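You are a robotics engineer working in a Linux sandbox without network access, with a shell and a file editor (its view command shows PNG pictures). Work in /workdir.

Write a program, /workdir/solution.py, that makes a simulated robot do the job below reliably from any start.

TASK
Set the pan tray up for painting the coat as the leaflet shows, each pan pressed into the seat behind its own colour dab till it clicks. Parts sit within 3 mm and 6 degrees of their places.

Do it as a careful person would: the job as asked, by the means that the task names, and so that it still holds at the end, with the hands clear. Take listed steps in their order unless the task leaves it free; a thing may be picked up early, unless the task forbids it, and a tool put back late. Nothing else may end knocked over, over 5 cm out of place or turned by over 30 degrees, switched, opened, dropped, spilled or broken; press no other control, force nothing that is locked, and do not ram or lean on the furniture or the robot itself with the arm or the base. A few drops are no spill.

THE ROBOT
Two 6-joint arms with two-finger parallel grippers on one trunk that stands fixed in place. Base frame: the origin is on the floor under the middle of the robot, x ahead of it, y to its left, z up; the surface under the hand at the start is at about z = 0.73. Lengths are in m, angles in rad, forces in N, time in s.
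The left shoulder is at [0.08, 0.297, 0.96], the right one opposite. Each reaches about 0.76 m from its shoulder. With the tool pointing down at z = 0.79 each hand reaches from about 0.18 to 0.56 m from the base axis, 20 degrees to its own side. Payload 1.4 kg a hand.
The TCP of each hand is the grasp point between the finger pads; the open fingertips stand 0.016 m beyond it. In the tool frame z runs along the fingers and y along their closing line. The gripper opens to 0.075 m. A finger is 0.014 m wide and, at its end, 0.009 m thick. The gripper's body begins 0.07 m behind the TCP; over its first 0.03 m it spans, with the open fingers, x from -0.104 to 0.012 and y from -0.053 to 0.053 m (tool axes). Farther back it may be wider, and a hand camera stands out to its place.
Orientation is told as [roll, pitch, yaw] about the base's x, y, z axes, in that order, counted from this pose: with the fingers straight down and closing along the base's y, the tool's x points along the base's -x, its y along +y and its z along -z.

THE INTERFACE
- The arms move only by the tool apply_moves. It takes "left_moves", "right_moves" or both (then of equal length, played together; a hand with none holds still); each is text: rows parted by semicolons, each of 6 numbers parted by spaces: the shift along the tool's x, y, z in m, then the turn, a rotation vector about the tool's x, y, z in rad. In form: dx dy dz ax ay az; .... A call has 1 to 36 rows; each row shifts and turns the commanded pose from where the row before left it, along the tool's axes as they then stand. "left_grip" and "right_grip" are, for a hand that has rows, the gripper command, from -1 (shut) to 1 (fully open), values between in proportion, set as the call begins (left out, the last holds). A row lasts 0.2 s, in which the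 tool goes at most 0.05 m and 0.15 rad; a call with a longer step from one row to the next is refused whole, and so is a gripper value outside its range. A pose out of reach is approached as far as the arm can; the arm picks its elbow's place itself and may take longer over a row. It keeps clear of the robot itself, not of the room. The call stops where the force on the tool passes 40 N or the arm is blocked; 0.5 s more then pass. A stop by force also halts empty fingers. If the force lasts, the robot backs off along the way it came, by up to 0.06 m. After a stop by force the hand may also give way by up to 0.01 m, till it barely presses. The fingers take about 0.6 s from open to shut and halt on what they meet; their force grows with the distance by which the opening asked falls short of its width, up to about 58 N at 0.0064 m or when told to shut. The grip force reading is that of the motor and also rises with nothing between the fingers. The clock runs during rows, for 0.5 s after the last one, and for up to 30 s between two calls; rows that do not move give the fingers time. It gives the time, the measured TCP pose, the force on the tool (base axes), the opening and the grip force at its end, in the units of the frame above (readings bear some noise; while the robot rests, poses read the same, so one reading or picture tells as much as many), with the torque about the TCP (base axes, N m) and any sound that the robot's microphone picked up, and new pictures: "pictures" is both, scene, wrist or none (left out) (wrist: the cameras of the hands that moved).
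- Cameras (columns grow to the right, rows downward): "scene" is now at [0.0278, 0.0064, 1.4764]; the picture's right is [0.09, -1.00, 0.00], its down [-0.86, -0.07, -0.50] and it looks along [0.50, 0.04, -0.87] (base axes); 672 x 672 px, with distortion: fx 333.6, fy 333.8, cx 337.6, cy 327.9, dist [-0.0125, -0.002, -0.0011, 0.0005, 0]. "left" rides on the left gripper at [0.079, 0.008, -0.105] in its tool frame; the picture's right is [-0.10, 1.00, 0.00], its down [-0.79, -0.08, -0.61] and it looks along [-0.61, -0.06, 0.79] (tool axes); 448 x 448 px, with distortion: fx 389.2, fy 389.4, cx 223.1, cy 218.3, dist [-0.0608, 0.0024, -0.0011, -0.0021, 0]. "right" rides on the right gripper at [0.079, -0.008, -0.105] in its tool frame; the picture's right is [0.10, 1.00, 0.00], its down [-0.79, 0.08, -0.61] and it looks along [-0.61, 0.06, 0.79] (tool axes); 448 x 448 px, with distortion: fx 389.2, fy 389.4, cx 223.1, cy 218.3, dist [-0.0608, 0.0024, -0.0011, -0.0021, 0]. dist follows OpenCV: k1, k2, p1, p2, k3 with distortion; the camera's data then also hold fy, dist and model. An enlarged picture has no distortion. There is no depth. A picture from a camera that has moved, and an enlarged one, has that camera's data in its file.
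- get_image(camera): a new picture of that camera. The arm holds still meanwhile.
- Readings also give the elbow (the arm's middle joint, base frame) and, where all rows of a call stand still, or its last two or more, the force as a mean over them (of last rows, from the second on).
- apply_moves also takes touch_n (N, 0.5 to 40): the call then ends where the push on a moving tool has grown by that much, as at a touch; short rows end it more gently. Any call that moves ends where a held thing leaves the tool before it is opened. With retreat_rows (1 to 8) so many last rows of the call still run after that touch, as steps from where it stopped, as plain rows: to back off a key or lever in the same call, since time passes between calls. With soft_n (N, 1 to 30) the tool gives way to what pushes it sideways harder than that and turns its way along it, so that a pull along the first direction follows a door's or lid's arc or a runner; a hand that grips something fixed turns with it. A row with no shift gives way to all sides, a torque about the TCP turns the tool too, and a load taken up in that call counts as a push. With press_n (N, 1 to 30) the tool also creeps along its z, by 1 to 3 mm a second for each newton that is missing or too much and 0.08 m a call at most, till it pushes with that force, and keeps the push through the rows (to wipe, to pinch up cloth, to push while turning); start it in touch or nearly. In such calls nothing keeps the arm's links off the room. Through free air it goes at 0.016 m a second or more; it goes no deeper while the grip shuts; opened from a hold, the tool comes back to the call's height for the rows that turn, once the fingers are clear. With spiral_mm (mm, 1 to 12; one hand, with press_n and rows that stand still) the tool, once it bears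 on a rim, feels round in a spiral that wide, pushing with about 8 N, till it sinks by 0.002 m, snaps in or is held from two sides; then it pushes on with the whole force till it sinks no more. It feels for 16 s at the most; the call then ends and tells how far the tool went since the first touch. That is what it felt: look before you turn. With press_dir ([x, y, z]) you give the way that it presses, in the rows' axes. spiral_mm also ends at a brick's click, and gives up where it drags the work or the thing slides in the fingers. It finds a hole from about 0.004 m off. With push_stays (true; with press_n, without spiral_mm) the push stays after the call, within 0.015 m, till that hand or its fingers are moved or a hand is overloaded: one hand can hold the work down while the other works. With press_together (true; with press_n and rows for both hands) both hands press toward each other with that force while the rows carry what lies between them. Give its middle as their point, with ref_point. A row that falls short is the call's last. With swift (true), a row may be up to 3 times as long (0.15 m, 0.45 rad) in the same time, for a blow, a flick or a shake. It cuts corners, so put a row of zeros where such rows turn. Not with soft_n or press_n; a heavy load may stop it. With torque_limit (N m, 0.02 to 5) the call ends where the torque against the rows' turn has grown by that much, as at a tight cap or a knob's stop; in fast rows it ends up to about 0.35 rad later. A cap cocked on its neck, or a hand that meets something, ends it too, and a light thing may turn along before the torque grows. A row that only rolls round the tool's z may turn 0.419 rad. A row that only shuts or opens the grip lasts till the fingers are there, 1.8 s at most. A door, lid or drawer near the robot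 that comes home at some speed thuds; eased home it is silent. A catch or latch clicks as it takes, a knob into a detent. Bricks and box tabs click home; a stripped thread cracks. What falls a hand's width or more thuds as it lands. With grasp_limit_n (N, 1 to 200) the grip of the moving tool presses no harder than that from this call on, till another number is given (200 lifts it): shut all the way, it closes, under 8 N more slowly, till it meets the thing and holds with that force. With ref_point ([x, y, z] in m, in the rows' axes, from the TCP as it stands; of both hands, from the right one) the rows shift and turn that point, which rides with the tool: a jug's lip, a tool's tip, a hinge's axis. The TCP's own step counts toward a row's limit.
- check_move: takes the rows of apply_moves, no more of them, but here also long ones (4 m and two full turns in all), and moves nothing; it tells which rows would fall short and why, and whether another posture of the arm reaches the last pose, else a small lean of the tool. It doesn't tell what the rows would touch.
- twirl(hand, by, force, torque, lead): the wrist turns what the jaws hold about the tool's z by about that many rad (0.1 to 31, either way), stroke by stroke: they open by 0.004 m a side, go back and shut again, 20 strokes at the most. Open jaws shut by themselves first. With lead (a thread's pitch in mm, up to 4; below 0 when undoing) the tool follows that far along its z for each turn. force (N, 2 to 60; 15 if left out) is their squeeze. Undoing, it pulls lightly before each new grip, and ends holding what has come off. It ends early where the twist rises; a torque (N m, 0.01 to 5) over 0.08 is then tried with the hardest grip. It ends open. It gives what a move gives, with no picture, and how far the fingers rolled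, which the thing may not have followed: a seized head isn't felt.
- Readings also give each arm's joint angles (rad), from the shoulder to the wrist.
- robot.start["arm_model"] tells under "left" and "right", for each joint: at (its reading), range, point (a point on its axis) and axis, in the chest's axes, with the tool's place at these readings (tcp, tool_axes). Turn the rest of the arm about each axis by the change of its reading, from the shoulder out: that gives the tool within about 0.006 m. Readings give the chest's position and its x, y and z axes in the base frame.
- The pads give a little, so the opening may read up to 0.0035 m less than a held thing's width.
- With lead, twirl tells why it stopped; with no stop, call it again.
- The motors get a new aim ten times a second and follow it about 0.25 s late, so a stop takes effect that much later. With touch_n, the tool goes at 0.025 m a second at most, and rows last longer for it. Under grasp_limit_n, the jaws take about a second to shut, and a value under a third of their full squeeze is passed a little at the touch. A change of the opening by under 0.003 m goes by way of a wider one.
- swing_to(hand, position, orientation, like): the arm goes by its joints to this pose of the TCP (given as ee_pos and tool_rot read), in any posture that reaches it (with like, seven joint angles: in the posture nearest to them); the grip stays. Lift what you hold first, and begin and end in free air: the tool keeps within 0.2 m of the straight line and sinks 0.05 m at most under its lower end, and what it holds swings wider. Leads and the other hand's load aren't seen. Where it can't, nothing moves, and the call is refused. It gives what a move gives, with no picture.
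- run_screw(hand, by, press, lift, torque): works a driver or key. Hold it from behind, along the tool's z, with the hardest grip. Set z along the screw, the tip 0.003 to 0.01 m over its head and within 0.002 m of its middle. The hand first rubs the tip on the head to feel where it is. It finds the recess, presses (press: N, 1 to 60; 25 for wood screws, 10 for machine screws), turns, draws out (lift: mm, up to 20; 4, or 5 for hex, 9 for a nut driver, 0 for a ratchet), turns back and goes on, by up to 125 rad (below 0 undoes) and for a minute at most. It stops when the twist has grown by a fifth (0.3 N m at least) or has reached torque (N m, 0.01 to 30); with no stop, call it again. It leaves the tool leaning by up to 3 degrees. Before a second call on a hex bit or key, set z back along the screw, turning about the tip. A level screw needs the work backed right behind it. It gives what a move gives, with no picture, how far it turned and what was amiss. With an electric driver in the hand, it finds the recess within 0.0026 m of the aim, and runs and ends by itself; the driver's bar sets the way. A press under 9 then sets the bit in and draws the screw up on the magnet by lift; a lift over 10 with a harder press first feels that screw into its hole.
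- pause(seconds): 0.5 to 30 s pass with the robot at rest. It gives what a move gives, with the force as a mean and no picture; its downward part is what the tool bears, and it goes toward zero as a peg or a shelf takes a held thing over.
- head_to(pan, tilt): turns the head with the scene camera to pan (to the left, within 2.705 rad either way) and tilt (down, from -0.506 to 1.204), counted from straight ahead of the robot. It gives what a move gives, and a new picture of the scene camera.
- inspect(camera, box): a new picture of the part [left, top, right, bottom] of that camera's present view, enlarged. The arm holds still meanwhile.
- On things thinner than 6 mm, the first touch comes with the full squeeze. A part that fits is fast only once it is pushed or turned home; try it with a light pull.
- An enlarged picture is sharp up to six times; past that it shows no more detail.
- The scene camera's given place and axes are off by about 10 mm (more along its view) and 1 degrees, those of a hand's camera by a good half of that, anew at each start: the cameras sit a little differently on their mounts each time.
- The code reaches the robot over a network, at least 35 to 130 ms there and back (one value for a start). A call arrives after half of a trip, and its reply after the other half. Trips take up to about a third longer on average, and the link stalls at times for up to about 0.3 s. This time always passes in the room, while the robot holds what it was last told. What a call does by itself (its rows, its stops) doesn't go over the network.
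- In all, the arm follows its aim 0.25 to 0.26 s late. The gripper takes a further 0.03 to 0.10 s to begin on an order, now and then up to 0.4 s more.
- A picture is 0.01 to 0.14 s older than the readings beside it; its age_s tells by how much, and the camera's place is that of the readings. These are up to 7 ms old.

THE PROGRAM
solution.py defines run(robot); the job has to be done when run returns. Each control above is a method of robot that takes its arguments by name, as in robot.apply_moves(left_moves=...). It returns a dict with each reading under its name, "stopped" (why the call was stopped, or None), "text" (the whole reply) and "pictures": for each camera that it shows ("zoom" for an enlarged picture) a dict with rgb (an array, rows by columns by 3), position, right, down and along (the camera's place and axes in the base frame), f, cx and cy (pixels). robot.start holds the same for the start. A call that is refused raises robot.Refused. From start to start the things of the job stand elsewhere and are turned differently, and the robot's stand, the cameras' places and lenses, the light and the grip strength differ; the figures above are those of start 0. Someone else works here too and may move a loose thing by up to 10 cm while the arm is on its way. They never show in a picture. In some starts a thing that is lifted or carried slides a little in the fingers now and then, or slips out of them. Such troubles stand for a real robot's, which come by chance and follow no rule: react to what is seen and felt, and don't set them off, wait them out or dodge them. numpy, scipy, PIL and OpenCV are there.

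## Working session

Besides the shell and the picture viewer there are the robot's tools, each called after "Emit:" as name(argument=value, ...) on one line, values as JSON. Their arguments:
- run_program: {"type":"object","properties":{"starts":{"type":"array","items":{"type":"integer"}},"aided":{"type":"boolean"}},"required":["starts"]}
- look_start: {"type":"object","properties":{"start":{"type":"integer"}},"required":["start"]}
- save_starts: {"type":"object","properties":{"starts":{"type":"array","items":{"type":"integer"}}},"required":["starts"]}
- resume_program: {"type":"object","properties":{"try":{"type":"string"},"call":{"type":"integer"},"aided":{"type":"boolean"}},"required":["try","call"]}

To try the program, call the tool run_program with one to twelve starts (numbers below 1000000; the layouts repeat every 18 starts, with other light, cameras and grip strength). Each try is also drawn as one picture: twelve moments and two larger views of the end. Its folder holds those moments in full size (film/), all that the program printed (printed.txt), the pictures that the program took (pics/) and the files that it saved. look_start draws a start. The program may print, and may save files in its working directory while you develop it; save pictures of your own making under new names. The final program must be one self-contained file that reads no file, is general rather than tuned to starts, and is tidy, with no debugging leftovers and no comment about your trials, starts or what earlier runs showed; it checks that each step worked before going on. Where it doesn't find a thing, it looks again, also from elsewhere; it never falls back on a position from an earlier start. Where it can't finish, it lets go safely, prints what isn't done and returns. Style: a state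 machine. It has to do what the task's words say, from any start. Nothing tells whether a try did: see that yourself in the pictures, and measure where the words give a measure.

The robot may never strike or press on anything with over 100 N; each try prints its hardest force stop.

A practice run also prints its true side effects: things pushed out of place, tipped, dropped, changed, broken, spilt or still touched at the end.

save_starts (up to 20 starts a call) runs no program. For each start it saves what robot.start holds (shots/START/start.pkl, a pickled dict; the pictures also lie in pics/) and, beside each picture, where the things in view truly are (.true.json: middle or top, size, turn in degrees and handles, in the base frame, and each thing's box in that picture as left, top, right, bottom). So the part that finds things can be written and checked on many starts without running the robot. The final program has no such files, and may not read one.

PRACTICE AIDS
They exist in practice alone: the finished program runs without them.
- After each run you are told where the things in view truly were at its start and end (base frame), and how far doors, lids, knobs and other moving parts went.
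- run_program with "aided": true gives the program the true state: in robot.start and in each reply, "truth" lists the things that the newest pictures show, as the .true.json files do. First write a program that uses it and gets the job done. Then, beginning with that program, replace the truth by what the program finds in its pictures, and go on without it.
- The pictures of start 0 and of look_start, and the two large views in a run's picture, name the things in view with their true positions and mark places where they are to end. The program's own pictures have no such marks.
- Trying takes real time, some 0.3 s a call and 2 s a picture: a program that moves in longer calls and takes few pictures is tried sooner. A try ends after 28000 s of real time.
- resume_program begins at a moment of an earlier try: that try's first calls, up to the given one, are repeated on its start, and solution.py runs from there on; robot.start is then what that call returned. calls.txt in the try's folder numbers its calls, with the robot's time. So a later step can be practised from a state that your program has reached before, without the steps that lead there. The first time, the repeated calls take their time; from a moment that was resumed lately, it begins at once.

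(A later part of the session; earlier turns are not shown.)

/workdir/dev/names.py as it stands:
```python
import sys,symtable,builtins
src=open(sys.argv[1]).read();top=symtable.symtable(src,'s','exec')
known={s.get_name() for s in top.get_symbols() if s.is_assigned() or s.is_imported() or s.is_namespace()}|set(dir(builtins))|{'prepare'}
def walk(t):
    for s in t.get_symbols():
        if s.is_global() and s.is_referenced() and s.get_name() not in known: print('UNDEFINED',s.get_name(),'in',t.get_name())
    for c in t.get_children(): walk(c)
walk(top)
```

Emit:
run_program(starts=[5], aided=true)

```text
start 5: the program ran to its end; ended at 222 s after 56 calls; force stops 0; side effects: none; picture: runs/021_start5/film.png
truly, at the start (base frame, m): steel dipper middle [0.363, -0.085, 0.751], turned -172.0 degrees; mixing dish middle [0.586, -0.115, 0.747], turned -40.0 degrees; blue sable brush middle [0.426, -0.172, 0.751], turned -180.0 degrees; yellow sable brush middle [0.486, -0.172, 0.751], turned -180.0 degrees; olive green pan middle [0.42, 0.385, 0.745], turned -90.0 degrees; ultramarine blue pan middle [0.419, 0.336, 0.745], turned 31.0 degrees; lemon yellow pan middle [0.42, 0.269, 0.745], turned -90.0 degrees; crimson red pan middle [0.495, 0.385, 0.745], turned -90.0 degrees; chestnut orange pan middle [0.495, 0.327, 0.745], turned -90.0 degrees; rose pink pan middle [0.495, 0.269, 0.745], turned -90.0 degrees; white pan middle [0.57, 0.385, 0.745], turned -90.0 degrees; black pan middle [0.585, 0.322, 0.745], turned 147.0 degrees; violet pan middle [0.57, 0.269, 0.745], turned -90.0 degrees; umber brown pan middle [0.657, 0.397, 0.745], turned -26.0 degrees; pan tray work mat middle [0.54, 0.08, 0.742], turned -90.0 degrees; pan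 tray middle [0.55, 0.08, 0.755], turned -90.0 degrees
truly, at the end (base frame, m): steel dipper middle [0.363, -0.085, 0.751], turned -172.0 degrees; steel dipper middle [0.767, -0.236, 0.745], turned 2.0 degrees; mixing dish middle [0.586, -0.115, 0.747], turned -40.0 degrees; black brush rest middle [0.666, -0.291, 0.739], turned 98.0 degrees; blue sable brush middle [0.426, -0.172, 0.751], turned -180.0 degrees; yellow sable brush middle [0.486, -0.172, 0.751], turned -180.0 degrees; olive green pan middle [0.42, 0.385, 0.745], turned -90.0 degrees; ultramarine blue pan middle [0.419, 0.336, 0.745], turned 31.0 degrees; lemon yellow pan middle [0.42, 0.269, 0.745], turned -90.0 degrees; crimson red pan middle [0.495, 0.385, 0.745], turned -90.0 degrees; chestnut orange pan middle [0.495, 0.327, 0.745], turned -90.0 degrees; rose pink pan middle [0.495, 0.269, 0.745], turned -90.0 degrees; white pan middle [0.57, 0.385, 0.745], turned -90.0 degrees; black pan middle [0.585, 0.322, 0.745], turned 147.0 degrees; violet pan middle [0.57, 0.269, 0.745], turned -90.0 degrees; umber brown pan middle [0.657, 0.397, 0.745], turned -26.0 degrees
[19] back dipper: the right hand does not get to its aim
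[26] back dipper: the right hand does not get to its aim
[34] back dipper: the right hand does not get to its aim
[46] back dipper: the right hand does not get to its aim
[56] Not done: pan 1 of the back row is not in its place.
[56] Not done: pan 2 of the back row is not in its place.
[56] Not done: pan 3 of the back row is not in its place.
[56] Not done: pan 4 of the back row is not in its place.
[56] Not done: pan 5 of the back row is not in its place.
[56] Not done: pan 1 of the front row is not in its place.
[56] Not done: pan 2 of the front row is not in its place.
[56] Not done: pan 3 of the front row is not in its place.
[56] Not done: pan 4 of the front row is not in its place.
[56] Not done: pan 5 of the front row is not in its place.
[56] Not done: back dipper is not in its place.
[56] Not done: front dipper is not in its place.
[56] Not done: mixing dish is not in its place.
[56] Not done: brush rest is not in its place.
[56] Not done: blue brush is not in its place.
[56] Not done: yellow brush is not in its place.
real 230 cpu 133 calls 56 catches 0 pops 0
```

```bash
cd /workdir; ls; wc -l src/*.py; ls runs | tail -30; cat build.sh
```

```text
__pycache__
build.sh
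dev
pics
runs
shots
solution.py
src
start0
  216 src/p1_geometry.py
  120 src/p2_shapes.py
  266 src/p3_vision.py
  315 src/p4_world.py
  235 src/p5_arm.py
  155 src/p6_plan.py
  478 src/p7_job.py
 1785 total
014_start0
014_start12
014_start2
014_start6
015_start0
015_start16
015_start6
015_start8
016_start7
017_start0
018_start7
019_start1
019_start10
019_start12
019_start3
019_start4
019_start5
019_start7
019_start9
020_start0
020_start11
020_start12
020_start13
020_start14
020_start15
020_start17
020_start2
020_start5
020_start6
021_start5
#!/bin/bash
# build.sh [final | extra-file]
cd /workdir
if [ "$1" = final ]; then cat src/p*.py > solution.py; else cat src/p*.py dev/hook.py $1 > solution.py; fi
OMP_NUM_THREADS=1 python3 solution.py && python3 dev/names.py solution.py && wc -l solution.py
```

```bash
cd /workdir; cat src/p1_*.py src/p2_*.py
```

```text
"""Sets the pan tray up as its leaflet shows.

The scene camera finds the tray and the parts, a planner picks a hand and a hold for each part
(by way of a free spot on the mat where one hold will not do), and the hand's camera steers the
grasp and the insertion. Lengths are in mm and angles in degrees; a pose is a 4 x 4 matrix.
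"""
import copy
import functools
import itertools
import re

import cv2
import numpy as np
from scipy.optimize import linear_sum_assignment
from scipy.spatial import ConvexHull
from scipy.spatial.transform import Rotation

# ---------------------------------------------------------------------------------- geometry

X, Y, Z = np.eye(3)
norm = np.linalg.norm


def pose(place=(0, 0, 0), turn=(0, 0, 0)):
    """The pose at a place, turned by a rotation vector or matrix."""
    T = np.eye(4)
    T[:3, 3] = place
    T[:3, :3] = turn if np.ndim(turn) == 2 else Rotation.from_rotvec(turn, degrees=True).as_matrix()
    return T


def spin(axis, angle):
    return pose(turn=axis * angle)


def inv(T):
    return np.linalg.inv(T)


def apply(T, points):
    """Points carried by a pose, or by each of a stack of poses."""
    return points @ np.swapaxes(T[..., :3, :3], -1, -2) + T[..., None, :3, 3]


def gap(A, B):
    """Shift and rotation vector, in the outer frame's axes, that take pose A to pose B."""
    turn = Rotation.from_matrix(B[:3, :3] @ A[:3, :3].T).as_rotvec(degrees=True)
    return np.r_[B[:3, 3] - A[:3, 3], turn]


def moved(T, by):
    return pose(T[:3, 3] + by[:3], pose(turn=by[3:])[:3, :3] @ T[:3, :3])


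def raised(T, height):
    return pose(Z * height) @ T


def tilt(T):
    return np.degrees(np.arccos(np.clip(T[..., 2, 2], -1, 1)))


def corners(low, high):
    return np.array(list(itertools.product(*zip(low, high))), float)


def circle(centre, radius, count):
    angle = np.arange(count) * 2 * np.pi / count
    return np.add(centre, radius * np.c_[np.cos(angle), np.sin(angle), 0 * angle])


def hull(points):
    """The planes of the convex solid round some points, repeated to a fixed count."""
    planes = np.unique(ConvexHull(points).equations.round(6), axis=0)
    return np.resize(planes, (20, 4))


def hidden(points, eye, solids, swell):
    """Which points lie behind one of the convex solids, swollen by so much, as seen from the eye."""
    if not len(solids):
        return np.zeros(len(points), bool)
    solids = np.asarray(solids)
    start = np.einsum("pi,sji->psj", points, solids[..., :3]) + solids[..., 3] - swell
    end = solids[..., :3] @ eye + solids[..., 3] - swell
    cross = start / np.where(start == end, 1e-9, start - end)
    enter = np.where(start >= end, cross, 0).max(2)
    leave = np.where(start < end, cross, 1).min(2)
    return (np.maximum(enter, 0) < np.minimum(leave, 1)).any(1)


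class Shape:
    """What a camera can make out of a thing: its edges, its tinted faces and what it hides."""

    def __init__(self, half=(0, 0, 0), step=2.0):
        self.half = np.array(half, float)
        self.step = step
        self.edges = np.zeros((0, 10))      # point, tangent, side from which alone it shows, rounding
        self.lathe = np.zeros((0, 3))       # station on the axis, radius, slope
        self.axis = Z
        self.solids = []
        self.skin = np.zeros((0, 3))        # where its colour shows
        self.round = False
        self.same = [pose()]                # turns that leave it looking the same
        self.stances = [pose()]             # the ways in which it can lie, the right one first

    def bulk(self):
        """Points all over the outside of the shape."""
        grid = np.array(list(itertools.product(*(np.linspace(-1, 1, int(h / 2.5) + 2) for h in self.half))))
        grid = grid[abs(grid).max(1) == 1]
        if self.round:
            grid[:, :2] *= (abs(grid[:, :2]).max(1) / (norm(grid[:, :2], axis=1) + 1e-9))[:, None]
        return grid * self.half

    def path(self, points, facing=(0, 0, 0), rounding=0):
        points = np.array(points, float)
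            count = max(1, int(norm(b - a) / self.step))
            part = (np.arange(count) + 1.0)[:, None] / (count + 1)
            rest = np.tile(np.r_[(b - a) / norm(b - a), facing, rounding], (count, 1))
            self.edges = np.r_[self.edges, np.c_[a + part * (b - a), rest]]

    def frame(self, centre, half_x, half_y, facing=0, rounding=0):
        """A level rectangle; facing 1 or -1 shows each side from outside or inside only."""
        for out, along in ((X * half_x, Y * half_y), (Y * half_y, X * half_x)):
            for side in (1, -1):
                middle = np.add(centre, side * out)
                self.path([middle - along, middle + along], facing * side * out / norm(out), rounding)

    def slab(self, centre, half_y, profile, pieces):
        """A plate from the right half of its outline in x and z, and that of its convex pieces."""
        def faces(points):
            return [np.insert(np.array(points, float), 1, side * half_y, axis=1) + centre for side in (-1, 1)]
        outline = faces(profile + [(-x, z) for x, z in profile[::-1]] + profile[:1])
        for points in outline + list(np.stack(outline, 1)[:-1]):
            self.path(points)
        for piece in pieces:
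            right, left = (np.concatenate(faces([(side * x, z) for x, z in piece])) for side in (1, -1))
            self.solids += [hull(np.r_[right, left])] if min(piece)[0] == 0 else [hull(right), hull(left)]

    def ring(self, centre, radius, facing=0):
        out = circle((0, 0, 0), 1, int(2 * np.pi * radius / self.step))
        self.edges = np.r_[self.edges, np.c_[centre + radius * out, np.cross(Z, out), facing * out, np.zeros(len(out))]]

    def turned(self, axis, profile):
        """The outline of a round body from its profile of (station, radius)."""
        self.axis = axis
        for a, b in zip(np.array(profile, float), profile[1:]):
            count = max(1, int((b[0] - a[0]) / self.step))
            part = (np.arange(count) + 1.0)[:, None] / (count + 1)
            slope = np.full(count, (b[1] - a[1]) / (b[0] - a[0]))
            self.lathe = np.r_[self.lathe, np.c_[a + part * (b - a), slope]]

    def sunk(self, depth):
        """The same shape with its foot hidden in a seat."""
        shape = copy.copy(self)
        shape.edges = self.edges[self.edges[:, 2] > depth - self.half[2]]
        return shape

    def holding(self, things):
        """The same shape, partly hidden by things that are set into it, as (pose, shape)."""
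        shape = copy.copy(self)
        shape.solids = self.solids + [planes @ inv(T) - (0, 0, 0, 1.2) for T, thing in things for planes in thing.solids]
        return shape

    def seen_from(self, eye):
        """Points and tangents of the edges that show from an eye in the shape's own frame."""
        edges = self.edges.copy()
        sight = eye - edges[:, :3]
        facing = (sight * edges[:, 6:9]).sum(1) / norm(sight, axis=1)
        up = np.cross(edges[:, 3:6], sight)
        edges[:, :3] += up * (edges[:, 9] * np.sign(up[:, 2]) / (norm(up, axis=1) + 1e-9))[:, None]
        edges = edges[(facing > 0.1) | ~edges[:, 6:9].any(1)]
        found = [edges[~hidden(edges[:, :3], eye, self.solids, -0.2), :6]]
        across = eye - self.axis * (eye @ self.axis)
        station, radius, slope = self.lathe.T[:, :, None]
        cos = (radius + slope * (eye @ self.axis - station)) / (norm(across) + 1e-9)
        across /= norm(across) + 1e-9
        for side in (1, -1):
            out = cos * across + side * np.sqrt(abs(1 - cos ** 2)) * np.cross(self.axis, across)
            tangent = (self.axis + slope * out) / np.hypot(1, slope)
            found.append(np.c_[station * self.axis + radius * out, tangent][abs(cos[:, 0]) < 0.9])
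        found = np.concatenate(found)
        return found[:, :3], found[:, 3:]


class Cup(Shape):
    """A round vessel with a rounded lip."""

    def __init__(self, radius, height, wall, floor, lip):
        super().__init__((radius, radius, height / 2))
        self.wall, self.floor = wall, floor - height / 2
        self.lip = lip                      # the radius and height of the lip's core
        self.round = True
        self.ring(Z * (0.7 - height / 2), radius - 0.3)
        self.turned(Z, [(-height / 2, radius), (height / 2, radius)])
        self.solids = [hull(np.r_[circle(Z * height / 2, radius, 18), circle(Z * (0.7 - height / 2), radius - 0.3, 18)])]
        self.skin = circle((0, 0, 0), radius * 0.7, 12)
        self.same = [spin(Z, yaw) for yaw in range(0, 360, 15)]
        self.stances += [spin(X, 90), spin(X, 180)]

    def seen_from(self, eye):
        radius, _, top = self.half
        out = circle((0, 0, 0), 1, int(2 * np.pi * radius / self.step))
        along = np.cross(Z, out)
        lip = out * self.lip[0] + Z * self.lip[1]
        grazing = np.cross(along, eye - lip)
        grazing /= norm(grazing, axis=1)[:, None]
        found = [np.hstack(super().seen_from(eye))]
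        for normals in (grazing, -grazing):
            clear = (normals[:, 2] > -0.3) & ((eye[2] > top) | (out @ eye > radius))
            found.append(np.c_[lip + normals * self.wall / 2, along][clear])
        if eye[2] > top:
            floor = out * (radius - self.wall) + Z * self.floor
            mouth = floor + (eye - floor) * (top - self.floor) / (eye[2] - self.floor)
            found.append(np.c_[floor, along][norm(mouth[:, :2], axis=1) < radius - self.wall - 0.5])
        return np.hsplit(np.concatenate(found), 2)
# ------------------------------------------------------------------ the things and their places

MAT_TOP, MAT_THICKNESS = 738.0, 8.0
ROBOT_FRONT = 172.0                         # the edge of the plate that carries the arms
PLATE = 11.0                                # the tray's floor over the mat
SEATS = [(x, 108.0 - 37 * k) for x in (68.0, 4.0) for k in range(5)]    # the back row first
DAB_BEFORE_SEAT = 27.5
RINGS = [(67.9, -98.1), (7.9, -98.1), (-60.1, -98.1)]
SLOT, FIXED_REST = (-64.2, 52.1), (-64.2, -21.9)
NOTCH, NOTCH_FLOOR = 14.0, 16.0
BRUSH_MIDDLE = 24.1
# Blocks in the frame of the tray or the mat: x, y, half length, half width, top.
ON_TRAY = [(0, 0, 100, 135, PLATE), (*SEATS[2], 21, 91, PLATE + 3.5), (*SEATS[7], 21, 91, PLATE + 3.5),
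           (4, -98, 88, 30, PLATE + 4.7), (*SLOT, 30.6, 8, PLATE + 5.6), (*FIXED_REST, 27, 4, PLATE + 24)]
BRUSH_STANDS = [(x, y) for x in (-124, -64) for y in (-217, -287)]
ON_MAT = [(40, -200, 260, 637, -MAT_THICKNESS), (-10, 0, 170, 350, 0), (20, -295, 31, 8, 6)]
ON_MAT += [(x, y, 12.5, 4, 8) for x, y in BRUSH_STANDS]
POSTS = [(x + side * 9, y, 3.5, 4, 16) for x, y in BRUSH_STANDS for side in (1, -1)]
# Lightness and chroma against the mat.
WHITE, STEEL, BLACK = (0.9, 0.01, 0.03, -0.04), (-0.2, 0.04, 0.01, -0.05), (-0.8, 0.03, 0, -0.03)
TEAL, BLUE, YELLOW = (0.1, -0.15, 0.1, 0.05), (-0.3, -0.3, -0.14, 0.44), (0.15, 0.75, 0.42, -1.17)


def add_rest(shape, centre):
    outer, inner = [(26.9, 11.4), (22.35, 11.4), (19.4, 7.6), (19.4, 3.6)], [(8.6, 3.6), (8.6, 7.6), (5.75, 11.4)]
    shape.slab(centre, 3.9, [(26.9, -12)] + outer + inner,
               [[(0, -12), (26.9, -12), (26.9, 3.6)], [(0, 3.6)] + inner, [(26.9, 3.6)] + outer])


def tray_shape():
    shape = Shape((100, 135, 35), step=4.0)
    walls = [(seat, 17.3, 12.45, 3.45, -1) for seat in SEATS]
    walls += [(seat, 21.0, 91.1, 3.45, 1) for seat in (SEATS[2], SEATS[7])]
    walls += [(SLOT, 27.5, 4.6, 5.6, -1), (SLOT, 30.6, 8.0, 5.6, 1)]
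    for place, half_x, half_y, height, facing in walls:
        shape.frame((*place, PLATE + height), half_x, half_y)
        if half_y > 5:
            shape.frame((*place, PLATE), half_x, half_y, facing)
    for place, bore in zip(RINGS, (19.43, 19.43, 26.43)):
        for radius, facing in ((bore, -1), (bore + 3.55, 1)):
            shape.ring((*place, PLATE + 4.7), radius)
            shape.ring((*place, PLATE), radius, facing)
    add_rest(shape, (*FIXED_REST, PLATE + 12))
    shape.frame((0, 0, PLATE - 3), 97, 132, -1, rounding=3)
    return shape


def pan_shape(painted):
    shape = Shape((17, 12, 7))
    shape.slab((0, 0, 0), 12, [(17, -3.85), (17, 7)], [])
    shape.frame((0, 0, -7), 14, 9)
    shape.solids = [hull(np.r_[corners((-17, -12, -3.85), (17, 12, 7)), corners((-14, -9, -7), (14, 9, 7))])]
    if painted:
        shape.frame((0, 0, 7.1), 15.55, 10.55)
    shape.skin = np.array([(x, y, 7.0) for x in (-11, 0, 11) for y in (-6, 0, 6)])
    shape.same.append(spin(Z, 180))
    shape.stances += [spin(X, 90), spin(X, 180), spin(Y, 90)]
    return shape


def rest_shape():
    shape = Shape((27, 4, 12))
    add_rest(shape, (0, 0, 0))
    shape.skin = np.array([(x, 0, z) for x in range(-24, 25, 8) for z in (-6, 2)], float)
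    shape.same.append(spin(Z, 180))
    shape.stances += [spin(X, 90), spin(X, 180)]
    return shape


def brush_shape():
    shape = Shape((80, 5, 5))
    butt = [(-77 - 3 * np.cos(angle), 3.1 * np.sin(angle)) for angle in np.linspace(0, np.pi / 2, 9)]
    shape.turned(X, butt + [(-58, 4.93), (40, 4.93), (59, 3.7), (66, 4), (79, 0.8)])
    for station, radius in ((40, 5), (59.5, 3.7)):
        hoop = circle((0, 0, station), radius, 20)[:, ::-1]
        for a, b in zip(hoop, np.roll(hoop, 1, axis=0)):
            shape.path([a, b], (a + b) * (0, 1, 1) / (2 * radius))
    shape.solids = [hull(corners((-76, -3, -3), (76, 3, 3)))]
    shape.skin = np.outer(np.arange(-76, 40, 6), X)
    shape.same = [spin(X, roll + flip) for flip in (0, 180) for roll in (0, 10, -10, 20, -20)]
    return shape


def stands_shape():
    shape = Shape()
    horn = [(11.85, 0), (11.85, 15.5), (8.2, 15.5), (5.4, 11.6), (5.4, 8)]
    for x, y in BRUSH_STANDS:
        shape.slab((x, y, 0), 3.9, horn, [[(0, 0), (11.85, 0), (11.85, 8)], horn])
    return shape


def hand_shape(opening):
    """The fingers and the gripper's body in the tool frame."""
    shape = Shape()
    for side in (1, -1):
        def spot(x, out, z):
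            return x, side * (opening / 2 + out), z
        shape.path([spot(8.2, 1.67, 11.2), spot(8.4, 6.18, -15.1), spot(8.6, 22.57, -54.9)])
        if opening > 60:
            shape.path([spot(-2.8, -1.46, 11.2), spot(-41.1, 0.95, -28.9)])
        levels = [[spot(x, out, z) for x in (8.5, back) for out in (inner, outer)] for z, back, inner, outer
                  in ((15, -3, -1, 1.5), (-15, -28, 0, 6.2), (-70, -80, 0, 29))]
        shape.solids += [hull(levels[0] + levels[1]), hull(levels[1] + levels[2])]
    shape.solids.append(hull(corners((-104, -53, -100), (10, 53, -66))))
    return shape


TRAY, REST, BRUSH = tray_shape(), rest_shape(), brush_shape()
PAN, BLANK_PAN = pan_shape(True), pan_shape(False)      # white paint makes no edge in its pan
DIPPER, DISH = Cup(19, 30, 1.5, 2, (18.75, 14.05)), Cup(26, 18, 3.15, 4, (24.4, 7.4))
STANDS = stands_shape()
MAT = Shape((170, 350, 0), step=6.0)
MAT.frame((-10, 0, 0), 170, 350)
TRAY_ON_MAT = Shape(step=8.0)               # as much as a picture of the whole table shows
TRAY_ON_MAT.frame((-10, 0, 0), 170, 350)
TRAY_ON_MAT.frame((0, 0, PLATE - 2), 100, 135)
LEAFLET = Shape((4, 210, 150), step=5.0)    # from the middle of its foot, z up along the sheet
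LEAFLET.path([(0, 210, 120), (0, 210, 0), (0, -210, 0), (0, -210, 120)])
LEAFLET_SLANT = 25.0
```

```bash
cd /workdir; cat src/p3_*.py
```

```text
# ------------------------------------------------------------------------------------ vision

SURE = 0.55                                 # the share of a thing's edges that must show in a picture


class View:
    """A picture with its camera: pose in the world, lens, and the things that block its sight."""

    def __init__(self, picture, camera=None):
        self.rgb = picture["rgb"]
        self.smooth = cv2.GaussianBlur(self.rgb.astype(np.float32), (0, 0), 0.6)
        self.size = np.array(self.rgb.shape[1::-1])
        self.focal = np.array([picture["f"], picture.get("fy", picture["f"])])
        self.centre = np.array([picture["cx"], picture["cy"]])
        self.lens = picture.get("dist", np.zeros(5))
        u, _, v = np.linalg.svd(np.c_[picture["right"], picture["down"], picture["along"]])
        self.told = pose(1000 * np.array(picture["position"]), u @ v)
        self.camera = self.told if camera is None else camera
        self.blocks = []                    # (pose in the camera's frame, shape)
        self.strokes = None
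        self.covered = np.zeros(self.size[::-1] // 2, np.uint8)     # where things have been found, at half size
        self.open = np.ones(self.size[::-1] // 2, np.float32)       # and where they may still be
        self.grey = np.full(3, 98.0)

    def hide(self, things):
        """Tells which things, as (pose, shape), may block the sight from now on."""
        self.blocks = [(inv(self.camera) @ T, shape) for T, shape in things]

    def project(self, points):
        local = (points - self.camera[:3, 3]) @ self.camera[:3, :3]
        flat = local[..., :2] / np.maximum(local[..., 2:], 10)
        if self.lens.any():
            k1, k2, p1, p2, k3 = self.lens
            r = np.minimum((flat * flat).sum(-1, keepdims=True), 2.5)
            flat = flat * (1 + r * (k1 + r * (k2 + r * k3)) + 2 * flat @ [[p2], [p1]]) + r * (p2, p1)
        return flat * self.focal + self.centre

    def box_round(self, point, half):
        middle = self.project(point).clip(half, self.size - half)
        return [int(edge) for edge in np.r_[middle - half, middle + half]]

    def slopes(self, points):
        """Pixels per mm that points move in the picture along each world axis."""
        axes = self.camera[:3, :3].T
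        local = ((points - self.camera[:3, 3]) @ axes.T)[..., None]
        depth = np.maximum(local[..., 2:, :], 10)
        return self.focal[:, None] * (axes[:2] - local[..., :2, :] / depth * axes[2]) / depth

    def shows(self, points, border=4):
        """Which world points lie in the picture and are not behind a known thing."""
        pixels = self.project(points)
        clear = ((pixels >= border) & (pixels < self.size - 1 - border)).all(1)
        for T, shape in self.blocks:
            back = inv(self.camera @ T)
            clear[clear] = ~hidden(apply(back, points[clear]), inv(T)[:3, 3], shape.solids, 1.0)
        return clear

    def outline(self, shape, T, whole=False):
        """The edges of a shape that show: own-frame points, pixels and normals in the picture."""
        eye = (inv(T) @ self.camera)[:3, 3]
        points, tangents = shape.seen_from(eye)
        if not whole:
            clear = self.shows(apply(T, points))
            points, tangents = points[clear], tangents[clear]
        pixels = self.project(apply(T, points))
        along = self.project(apply(T, points + 0.1 * tangents)) - pixels
        normals = along[:, ::-1] * (-1, 1) / (norm(along, axis=1)[:, None] + 1e-12)
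        # An edge that runs away from the eye keeps fewer of its points.
        broadside = norm(np.cross(tangents, eye - points), axis=1) / norm(eye - points, axis=1)
        kept = np.diff(np.cumsum(np.minimum(1.2 * broadside, 1)).astype(int), prepend=0) > 0
        return points[kept], pixels[kept], normals[kept]

    def share(self, shape, T):
        """How much of a shape's outline the picture shows."""
        return self.shows(apply(T, self.outline(shape, T, whole=True)[0])).mean()

    def sample(self, pixels, image=None):
        pixels = np.asarray(pixels, np.float32)
        return cv2.remap(self.smooth if image is None else image, pixels[..., 0], pixels[..., 1],
                         cv2.INTER_CUBIC, borderMode=cv2.BORDER_REPLICATE)

    def colour(self, points):
        return np.median(self.sample(self.project(points)[None])[0], axis=0)

    def tones(self, colours):
        """Lightness and chroma against the mat's colour, which cancels the light."""
        ratio = np.log(np.maximum(colours, 4) / self.grey)
        return np.concatenate([ratio.mean(-1, keepdims=True), ratio - ratio.mean(-1, keepdims=True)], -1)

    def erase(self, shape, T):
        """Takes a thing that is accounted for out of the search for others."""
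        pixels = np.round(self.outline(shape, T)[1] / 2 - 0.25).astype(np.int32)
        if len(pixels) and len(shape.skin):
            for image, value in [(self.covered, 1)] + [(strokes, -0.05) for strokes in self.stroke_maps()]:
                cv2.fillConvexPoly(image, cv2.convexHull(pixels), value)
        for strokes, pixel in itertools.product(self.stroke_maps(), pixels):
            cv2.circle(strokes, pixel, 1, 0, -1)

    def erase_unchanged(self, earlier):
        """Keeps the search to what differs from an earlier picture, or lay under a loose thing then."""
        now, then = (view.tones(halved(view.smooth)) for view in (self, earlier))
        changed = (cv2.blur(norm(now - then, axis=2), (3, 3)) > 0.12) | earlier.covered
        self.open = cv2.dilate(changed, np.ones((5, 5))).astype(np.float32)
        self.strokes = [np.minimum(strokes, strokes * self.open) for strokes in self.stroke_maps()]

    def edges_near(self, pixels, normals, reach):
        """For each pixel, how far along its normal the likeliest edge lies, and how sure it is."""
        steps = np.arange(-reach - 1, reach + 1.01, 0.5)
        across = pixels[:, None] + normals[:, None] * steps[:, None]
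        along = normals[:, None, ::-1] * (-1, 1)
        profile = sum(self.sample(across + k * along) for k in (-2, -1, 0, 1, 2)) / 5
        rise = norm(profile[:, 2:] - profile[:, :-2], axis=2) / np.sqrt(3)
        before, peak, after = rise[:, :-2], rise[:, 1:-1], rise[:, 2:]
        merit = np.sqrt(peak) * np.exp(-0.5 * (steps[2:-2] / (0.6 * reach)) ** 2)
        merit *= (peak >= before) & (peak > after) & (peak > 1.5)
        best = np.arange(len(pixels)), merit.argmax(1)
        bend = np.minimum(before[best] - 2 * peak[best] + after[best], -1e-6)
        offset = steps[2:-2][best[1]] + np.clip((before[best] - after[best]) / bend / 4, -.5, .5)
        return offset, (merit[best] > 0) * np.minimum(peak[best] / 6, 1)

    def stroke_maps(self):
        """How much each spot looks like an edge, at half size, for eight directions of the normal."""
        if self.strokes is None:
            dx, dy = (cv2.Sobel(self.smooth, cv2.CV_32F, *d) / 8 for d in ((1, 0), (0, 1)))
            xx, xy, yy = (dx * dx).mean(2), (dx * dy).mean(2), (dy * dy).mean(2)
            total = xx + yy + 1e-3
            self.strokes = []
            for angle in np.arange(8) * np.pi / 8:
                cos, sin = float(np.cos(angle)), float(np.sin(angle))
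                share = (xx * cos ** 2 + 2 * xy * cos * sin + yy * sin ** 2) / total
                stroke = halved(total / (total + 16) * share * share * share)
                near, wide = (cv2.GaussianBlur(stroke, (0, 0), blur) for blur in (0.6, 4))
                self.strokes.append(near - 0.7 * wide)
        return self.strokes


def halved(image):
    return cv2.resize(image, None, fx=0.5, fy=0.5, interpolation=cv2.INTER_AREA)


def directions(normals):
    """Which of the eight stroke maps suits each normal."""
    return np.round(np.arctan2(normals[:, 1], normals[:, 0]) * 8 / np.pi).astype(int) % 8


def window_mean(maps, pixels, reach):
    """The mean, over pixels and their half-size maps, of the square windows round them."""
    total = np.zeros((2 * reach + 1, 2 * reach + 1), np.float32)
    for image, (u, v) in zip(maps, (np.round(pixels / 2 - 0.25).astype(int) - reach).tolist()):
        piece = image[max(v, 0):max(v + 2 * reach + 1, 0), max(u, 0):max(u + 2 * reach + 1, 0)]
        top, left = max(-v, 0), max(-u, 0)
        total[top:top + piece.shape[0], left:left + piece.shape[1]] += piece
    return total / max(len(pixels), 1)


def slide(view, shape, T, reach, depth=1.0, tint=None, count=1):
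    """Slides a shape's outline over the picture by up to reach mm: the best (merit, pose) pairs.

    depth weighs a change of height against a level shift; tint is a map of the shape's colour.
    """
    points, pixels, normals = view.outline(shape, T, whole=tint is not None)
    if len(pixels) < 12:
        return []
    every = slice(None, None, len(pixels) // (200 if tint is None else 70) + 1)
    middle = norm(pixels - pixels.mean(0), axis=1).argmin()
    anchor = apply(T, points[[middle]])[0]
    scale = norm(view.slopes(anchor)) / 2.8
    radius = int(reach * scale) + 1
    merit = window_mean([view.stroke_maps()[way] for way in directions(normals[every])], pixels[every], radius)
    if tint is not None:
        spots = view.project(apply(T, shape.skin))
        merit += 0.25 * window_mean([tint] * len(spots), spots, radius)
    found = []
    for _ in range(count):
        _, best, _, at = cv2.minMaxLoc(merit)
        cv2.circle(merit, at, int(8 * scale), -1, -1)
        point, target = anchor.copy(), pixels[middle] + 2 * (np.array(at) - radius)
        for _ in range(2):
            slopes = view.slopes(point)
            loose = (slopes * (1, 1, depth ** 2 + 1e-4)).T
            point += loose @ np.linalg.solve(slopes @ loose, target - view.project(point))
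        found.append((best, pose(point - anchor, np.eye(3)) @ T))
    return found


def fit(views, shape, T, spread, prior=None, reaches=(5, 4, 3, 2, 1.5, 1.5), frame=np.eye(3)):
    """Draws a shape's edges onto those in the pictures, held to a prior pose by its spread.

    Gives the pose, the share of its edges that the pictures bear out, and the pose's spread.
    """
    prior = T if prior is None else prior
    axes = np.kron(np.eye(2), frame) / spread
    stiffness = axes @ axes.T
    for reach in reaches:
        pairs = []
        for view in views:
            points, pixels, normals = view.outline(shape, T)
            if len(points):
                offset, sure = view.edges_near(pixels, normals, reach)
                pairs.append((view, points, pixels + normals * offset[:, None], normals, sure))
        if sum(len(pair[1]) for pair in pairs) < 12:
            return T, 0.0, np.array(spread, float)
        sure = np.concatenate([pair[4] for pair in pairs])
        for _ in range(3):
            rows, misses = [], []
            for view, points, targets, normals, _ in pairs:
                world = apply(T, points)
                pull = np.einsum("pi,pij->pj", normals, view.slopes(world))
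                rows.append(np.c_[pull, np.radians(np.cross(world - T[:3, 3], pull))])
                misses.append(((targets - view.project(world)) * normals).sum(1))
            rows, misses = np.concatenate(rows), np.concatenate(misses)
            weights = sure / (1 + (misses / (0.4 * reach)) ** 2) ** 2
            knowledge = rows.T @ (rows * weights[:, None]) + stiffness
            T = moved(T, np.linalg.solve(knowledge, rows.T @ (weights * misses)
                                         + stiffness @ gap(T, prior)))
    support = np.mean(sure / (1 + (misses / 1.0) ** 4))
    return T, support, np.sqrt(np.diag(inv(knowledge)))


def swarm_search(view, shape, T, spread, frame):
    """A few poses round T whose edges lie on those of the picture: a swarm of poses closes in on them."""
    points, _, normals = view.outline(shape, T)
    if len(points) < 12:
        return []
    every = slice(None, None, len(points) // 100 + 1)
    points, ways = points[every], directions(normals[every])
    middle = apply(T, points.mean(0)[None])[0]
    random = np.random.default_rng(0)
    swarm = np.zeros((1, 6))
    for count, scatter, blur, kept in ((4000, 1.0, 2.0, 80), (25, 0.3, 1.2, 50), (25, 0.12, 0.6, 30), (25, 0.05, 0.3, 150)):
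        swarm = (swarm[:, None] + scatter * random.standard_normal((len(swarm), count, 6))).reshape(-1, 6)
        steps = (swarm * spread).reshape(-1, 2, 3) @ frame.T
        poses = np.tile(np.eye(4), (len(swarm), 1, 1))
        poses[:, :3, :3] = Rotation.from_rotvec(steps[:, 1], degrees=True).as_matrix()
        poses[:, :3, 3] = middle + steps[:, 0] - poses[:, :3, :3] @ middle
        poses = poses @ T
        maps = np.array([cv2.GaussianBlur(strokes, (0, 0), blur) for strokes in view.stroke_maps()])
        cells = (view.project(apply(poses, points)) / 2 + 0.25).clip(0, view.size / 2 - 1).astype(int)
        merit = maps[ways, cells[..., 1], cells[..., 0]].mean(1)
        best = np.argsort(0.004 * merit.max() * (swarm ** 2).sum(1) - merit)[:kept]
        swarm, poses = swarm[best], poses[best]
    found = []
    for T in poses:
        if len(found) < 3 and all(norm(gap(T, other)) > 2 for other in found):
            found.append(T)
    return found


def locate(view, shape, prior, spread, frame=np.eye(3), enough=0.88):
    """Like fit, for a shape that may lie some way off. The spread counts along the axes of frame."""
    def likelihood(result):
        return result[1] - 0.006 * norm(gap(prior, result[0]) @ np.kron(np.eye(2), frame) / spread) ** 2

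    best = fit([view], shape, prior, spread, frame=frame)
    for centre, share in ((prior, 1.0), (None, 0.3)):
        if best[1] < enough:
            starts = swarm_search(view, shape, best[0] if centre is None else centre, share * np.array(spread), frame)
            best = max([best] + [fit([view], shape, T, spread, prior, frame=frame) for T in starts], key=likelihood)
    return best


def unlike(tones, tone):
    """How far tones lie from a thing's own, in units of what light and gloss can do to it."""
    chroma = norm(tones[..., 1:] - tone[1:], axis=-1) / (0.06 + 0.25 * norm(tone[1:]))
    return np.hypot(chroma, (tones[..., 0] - tone[0]) / 0.5)
```

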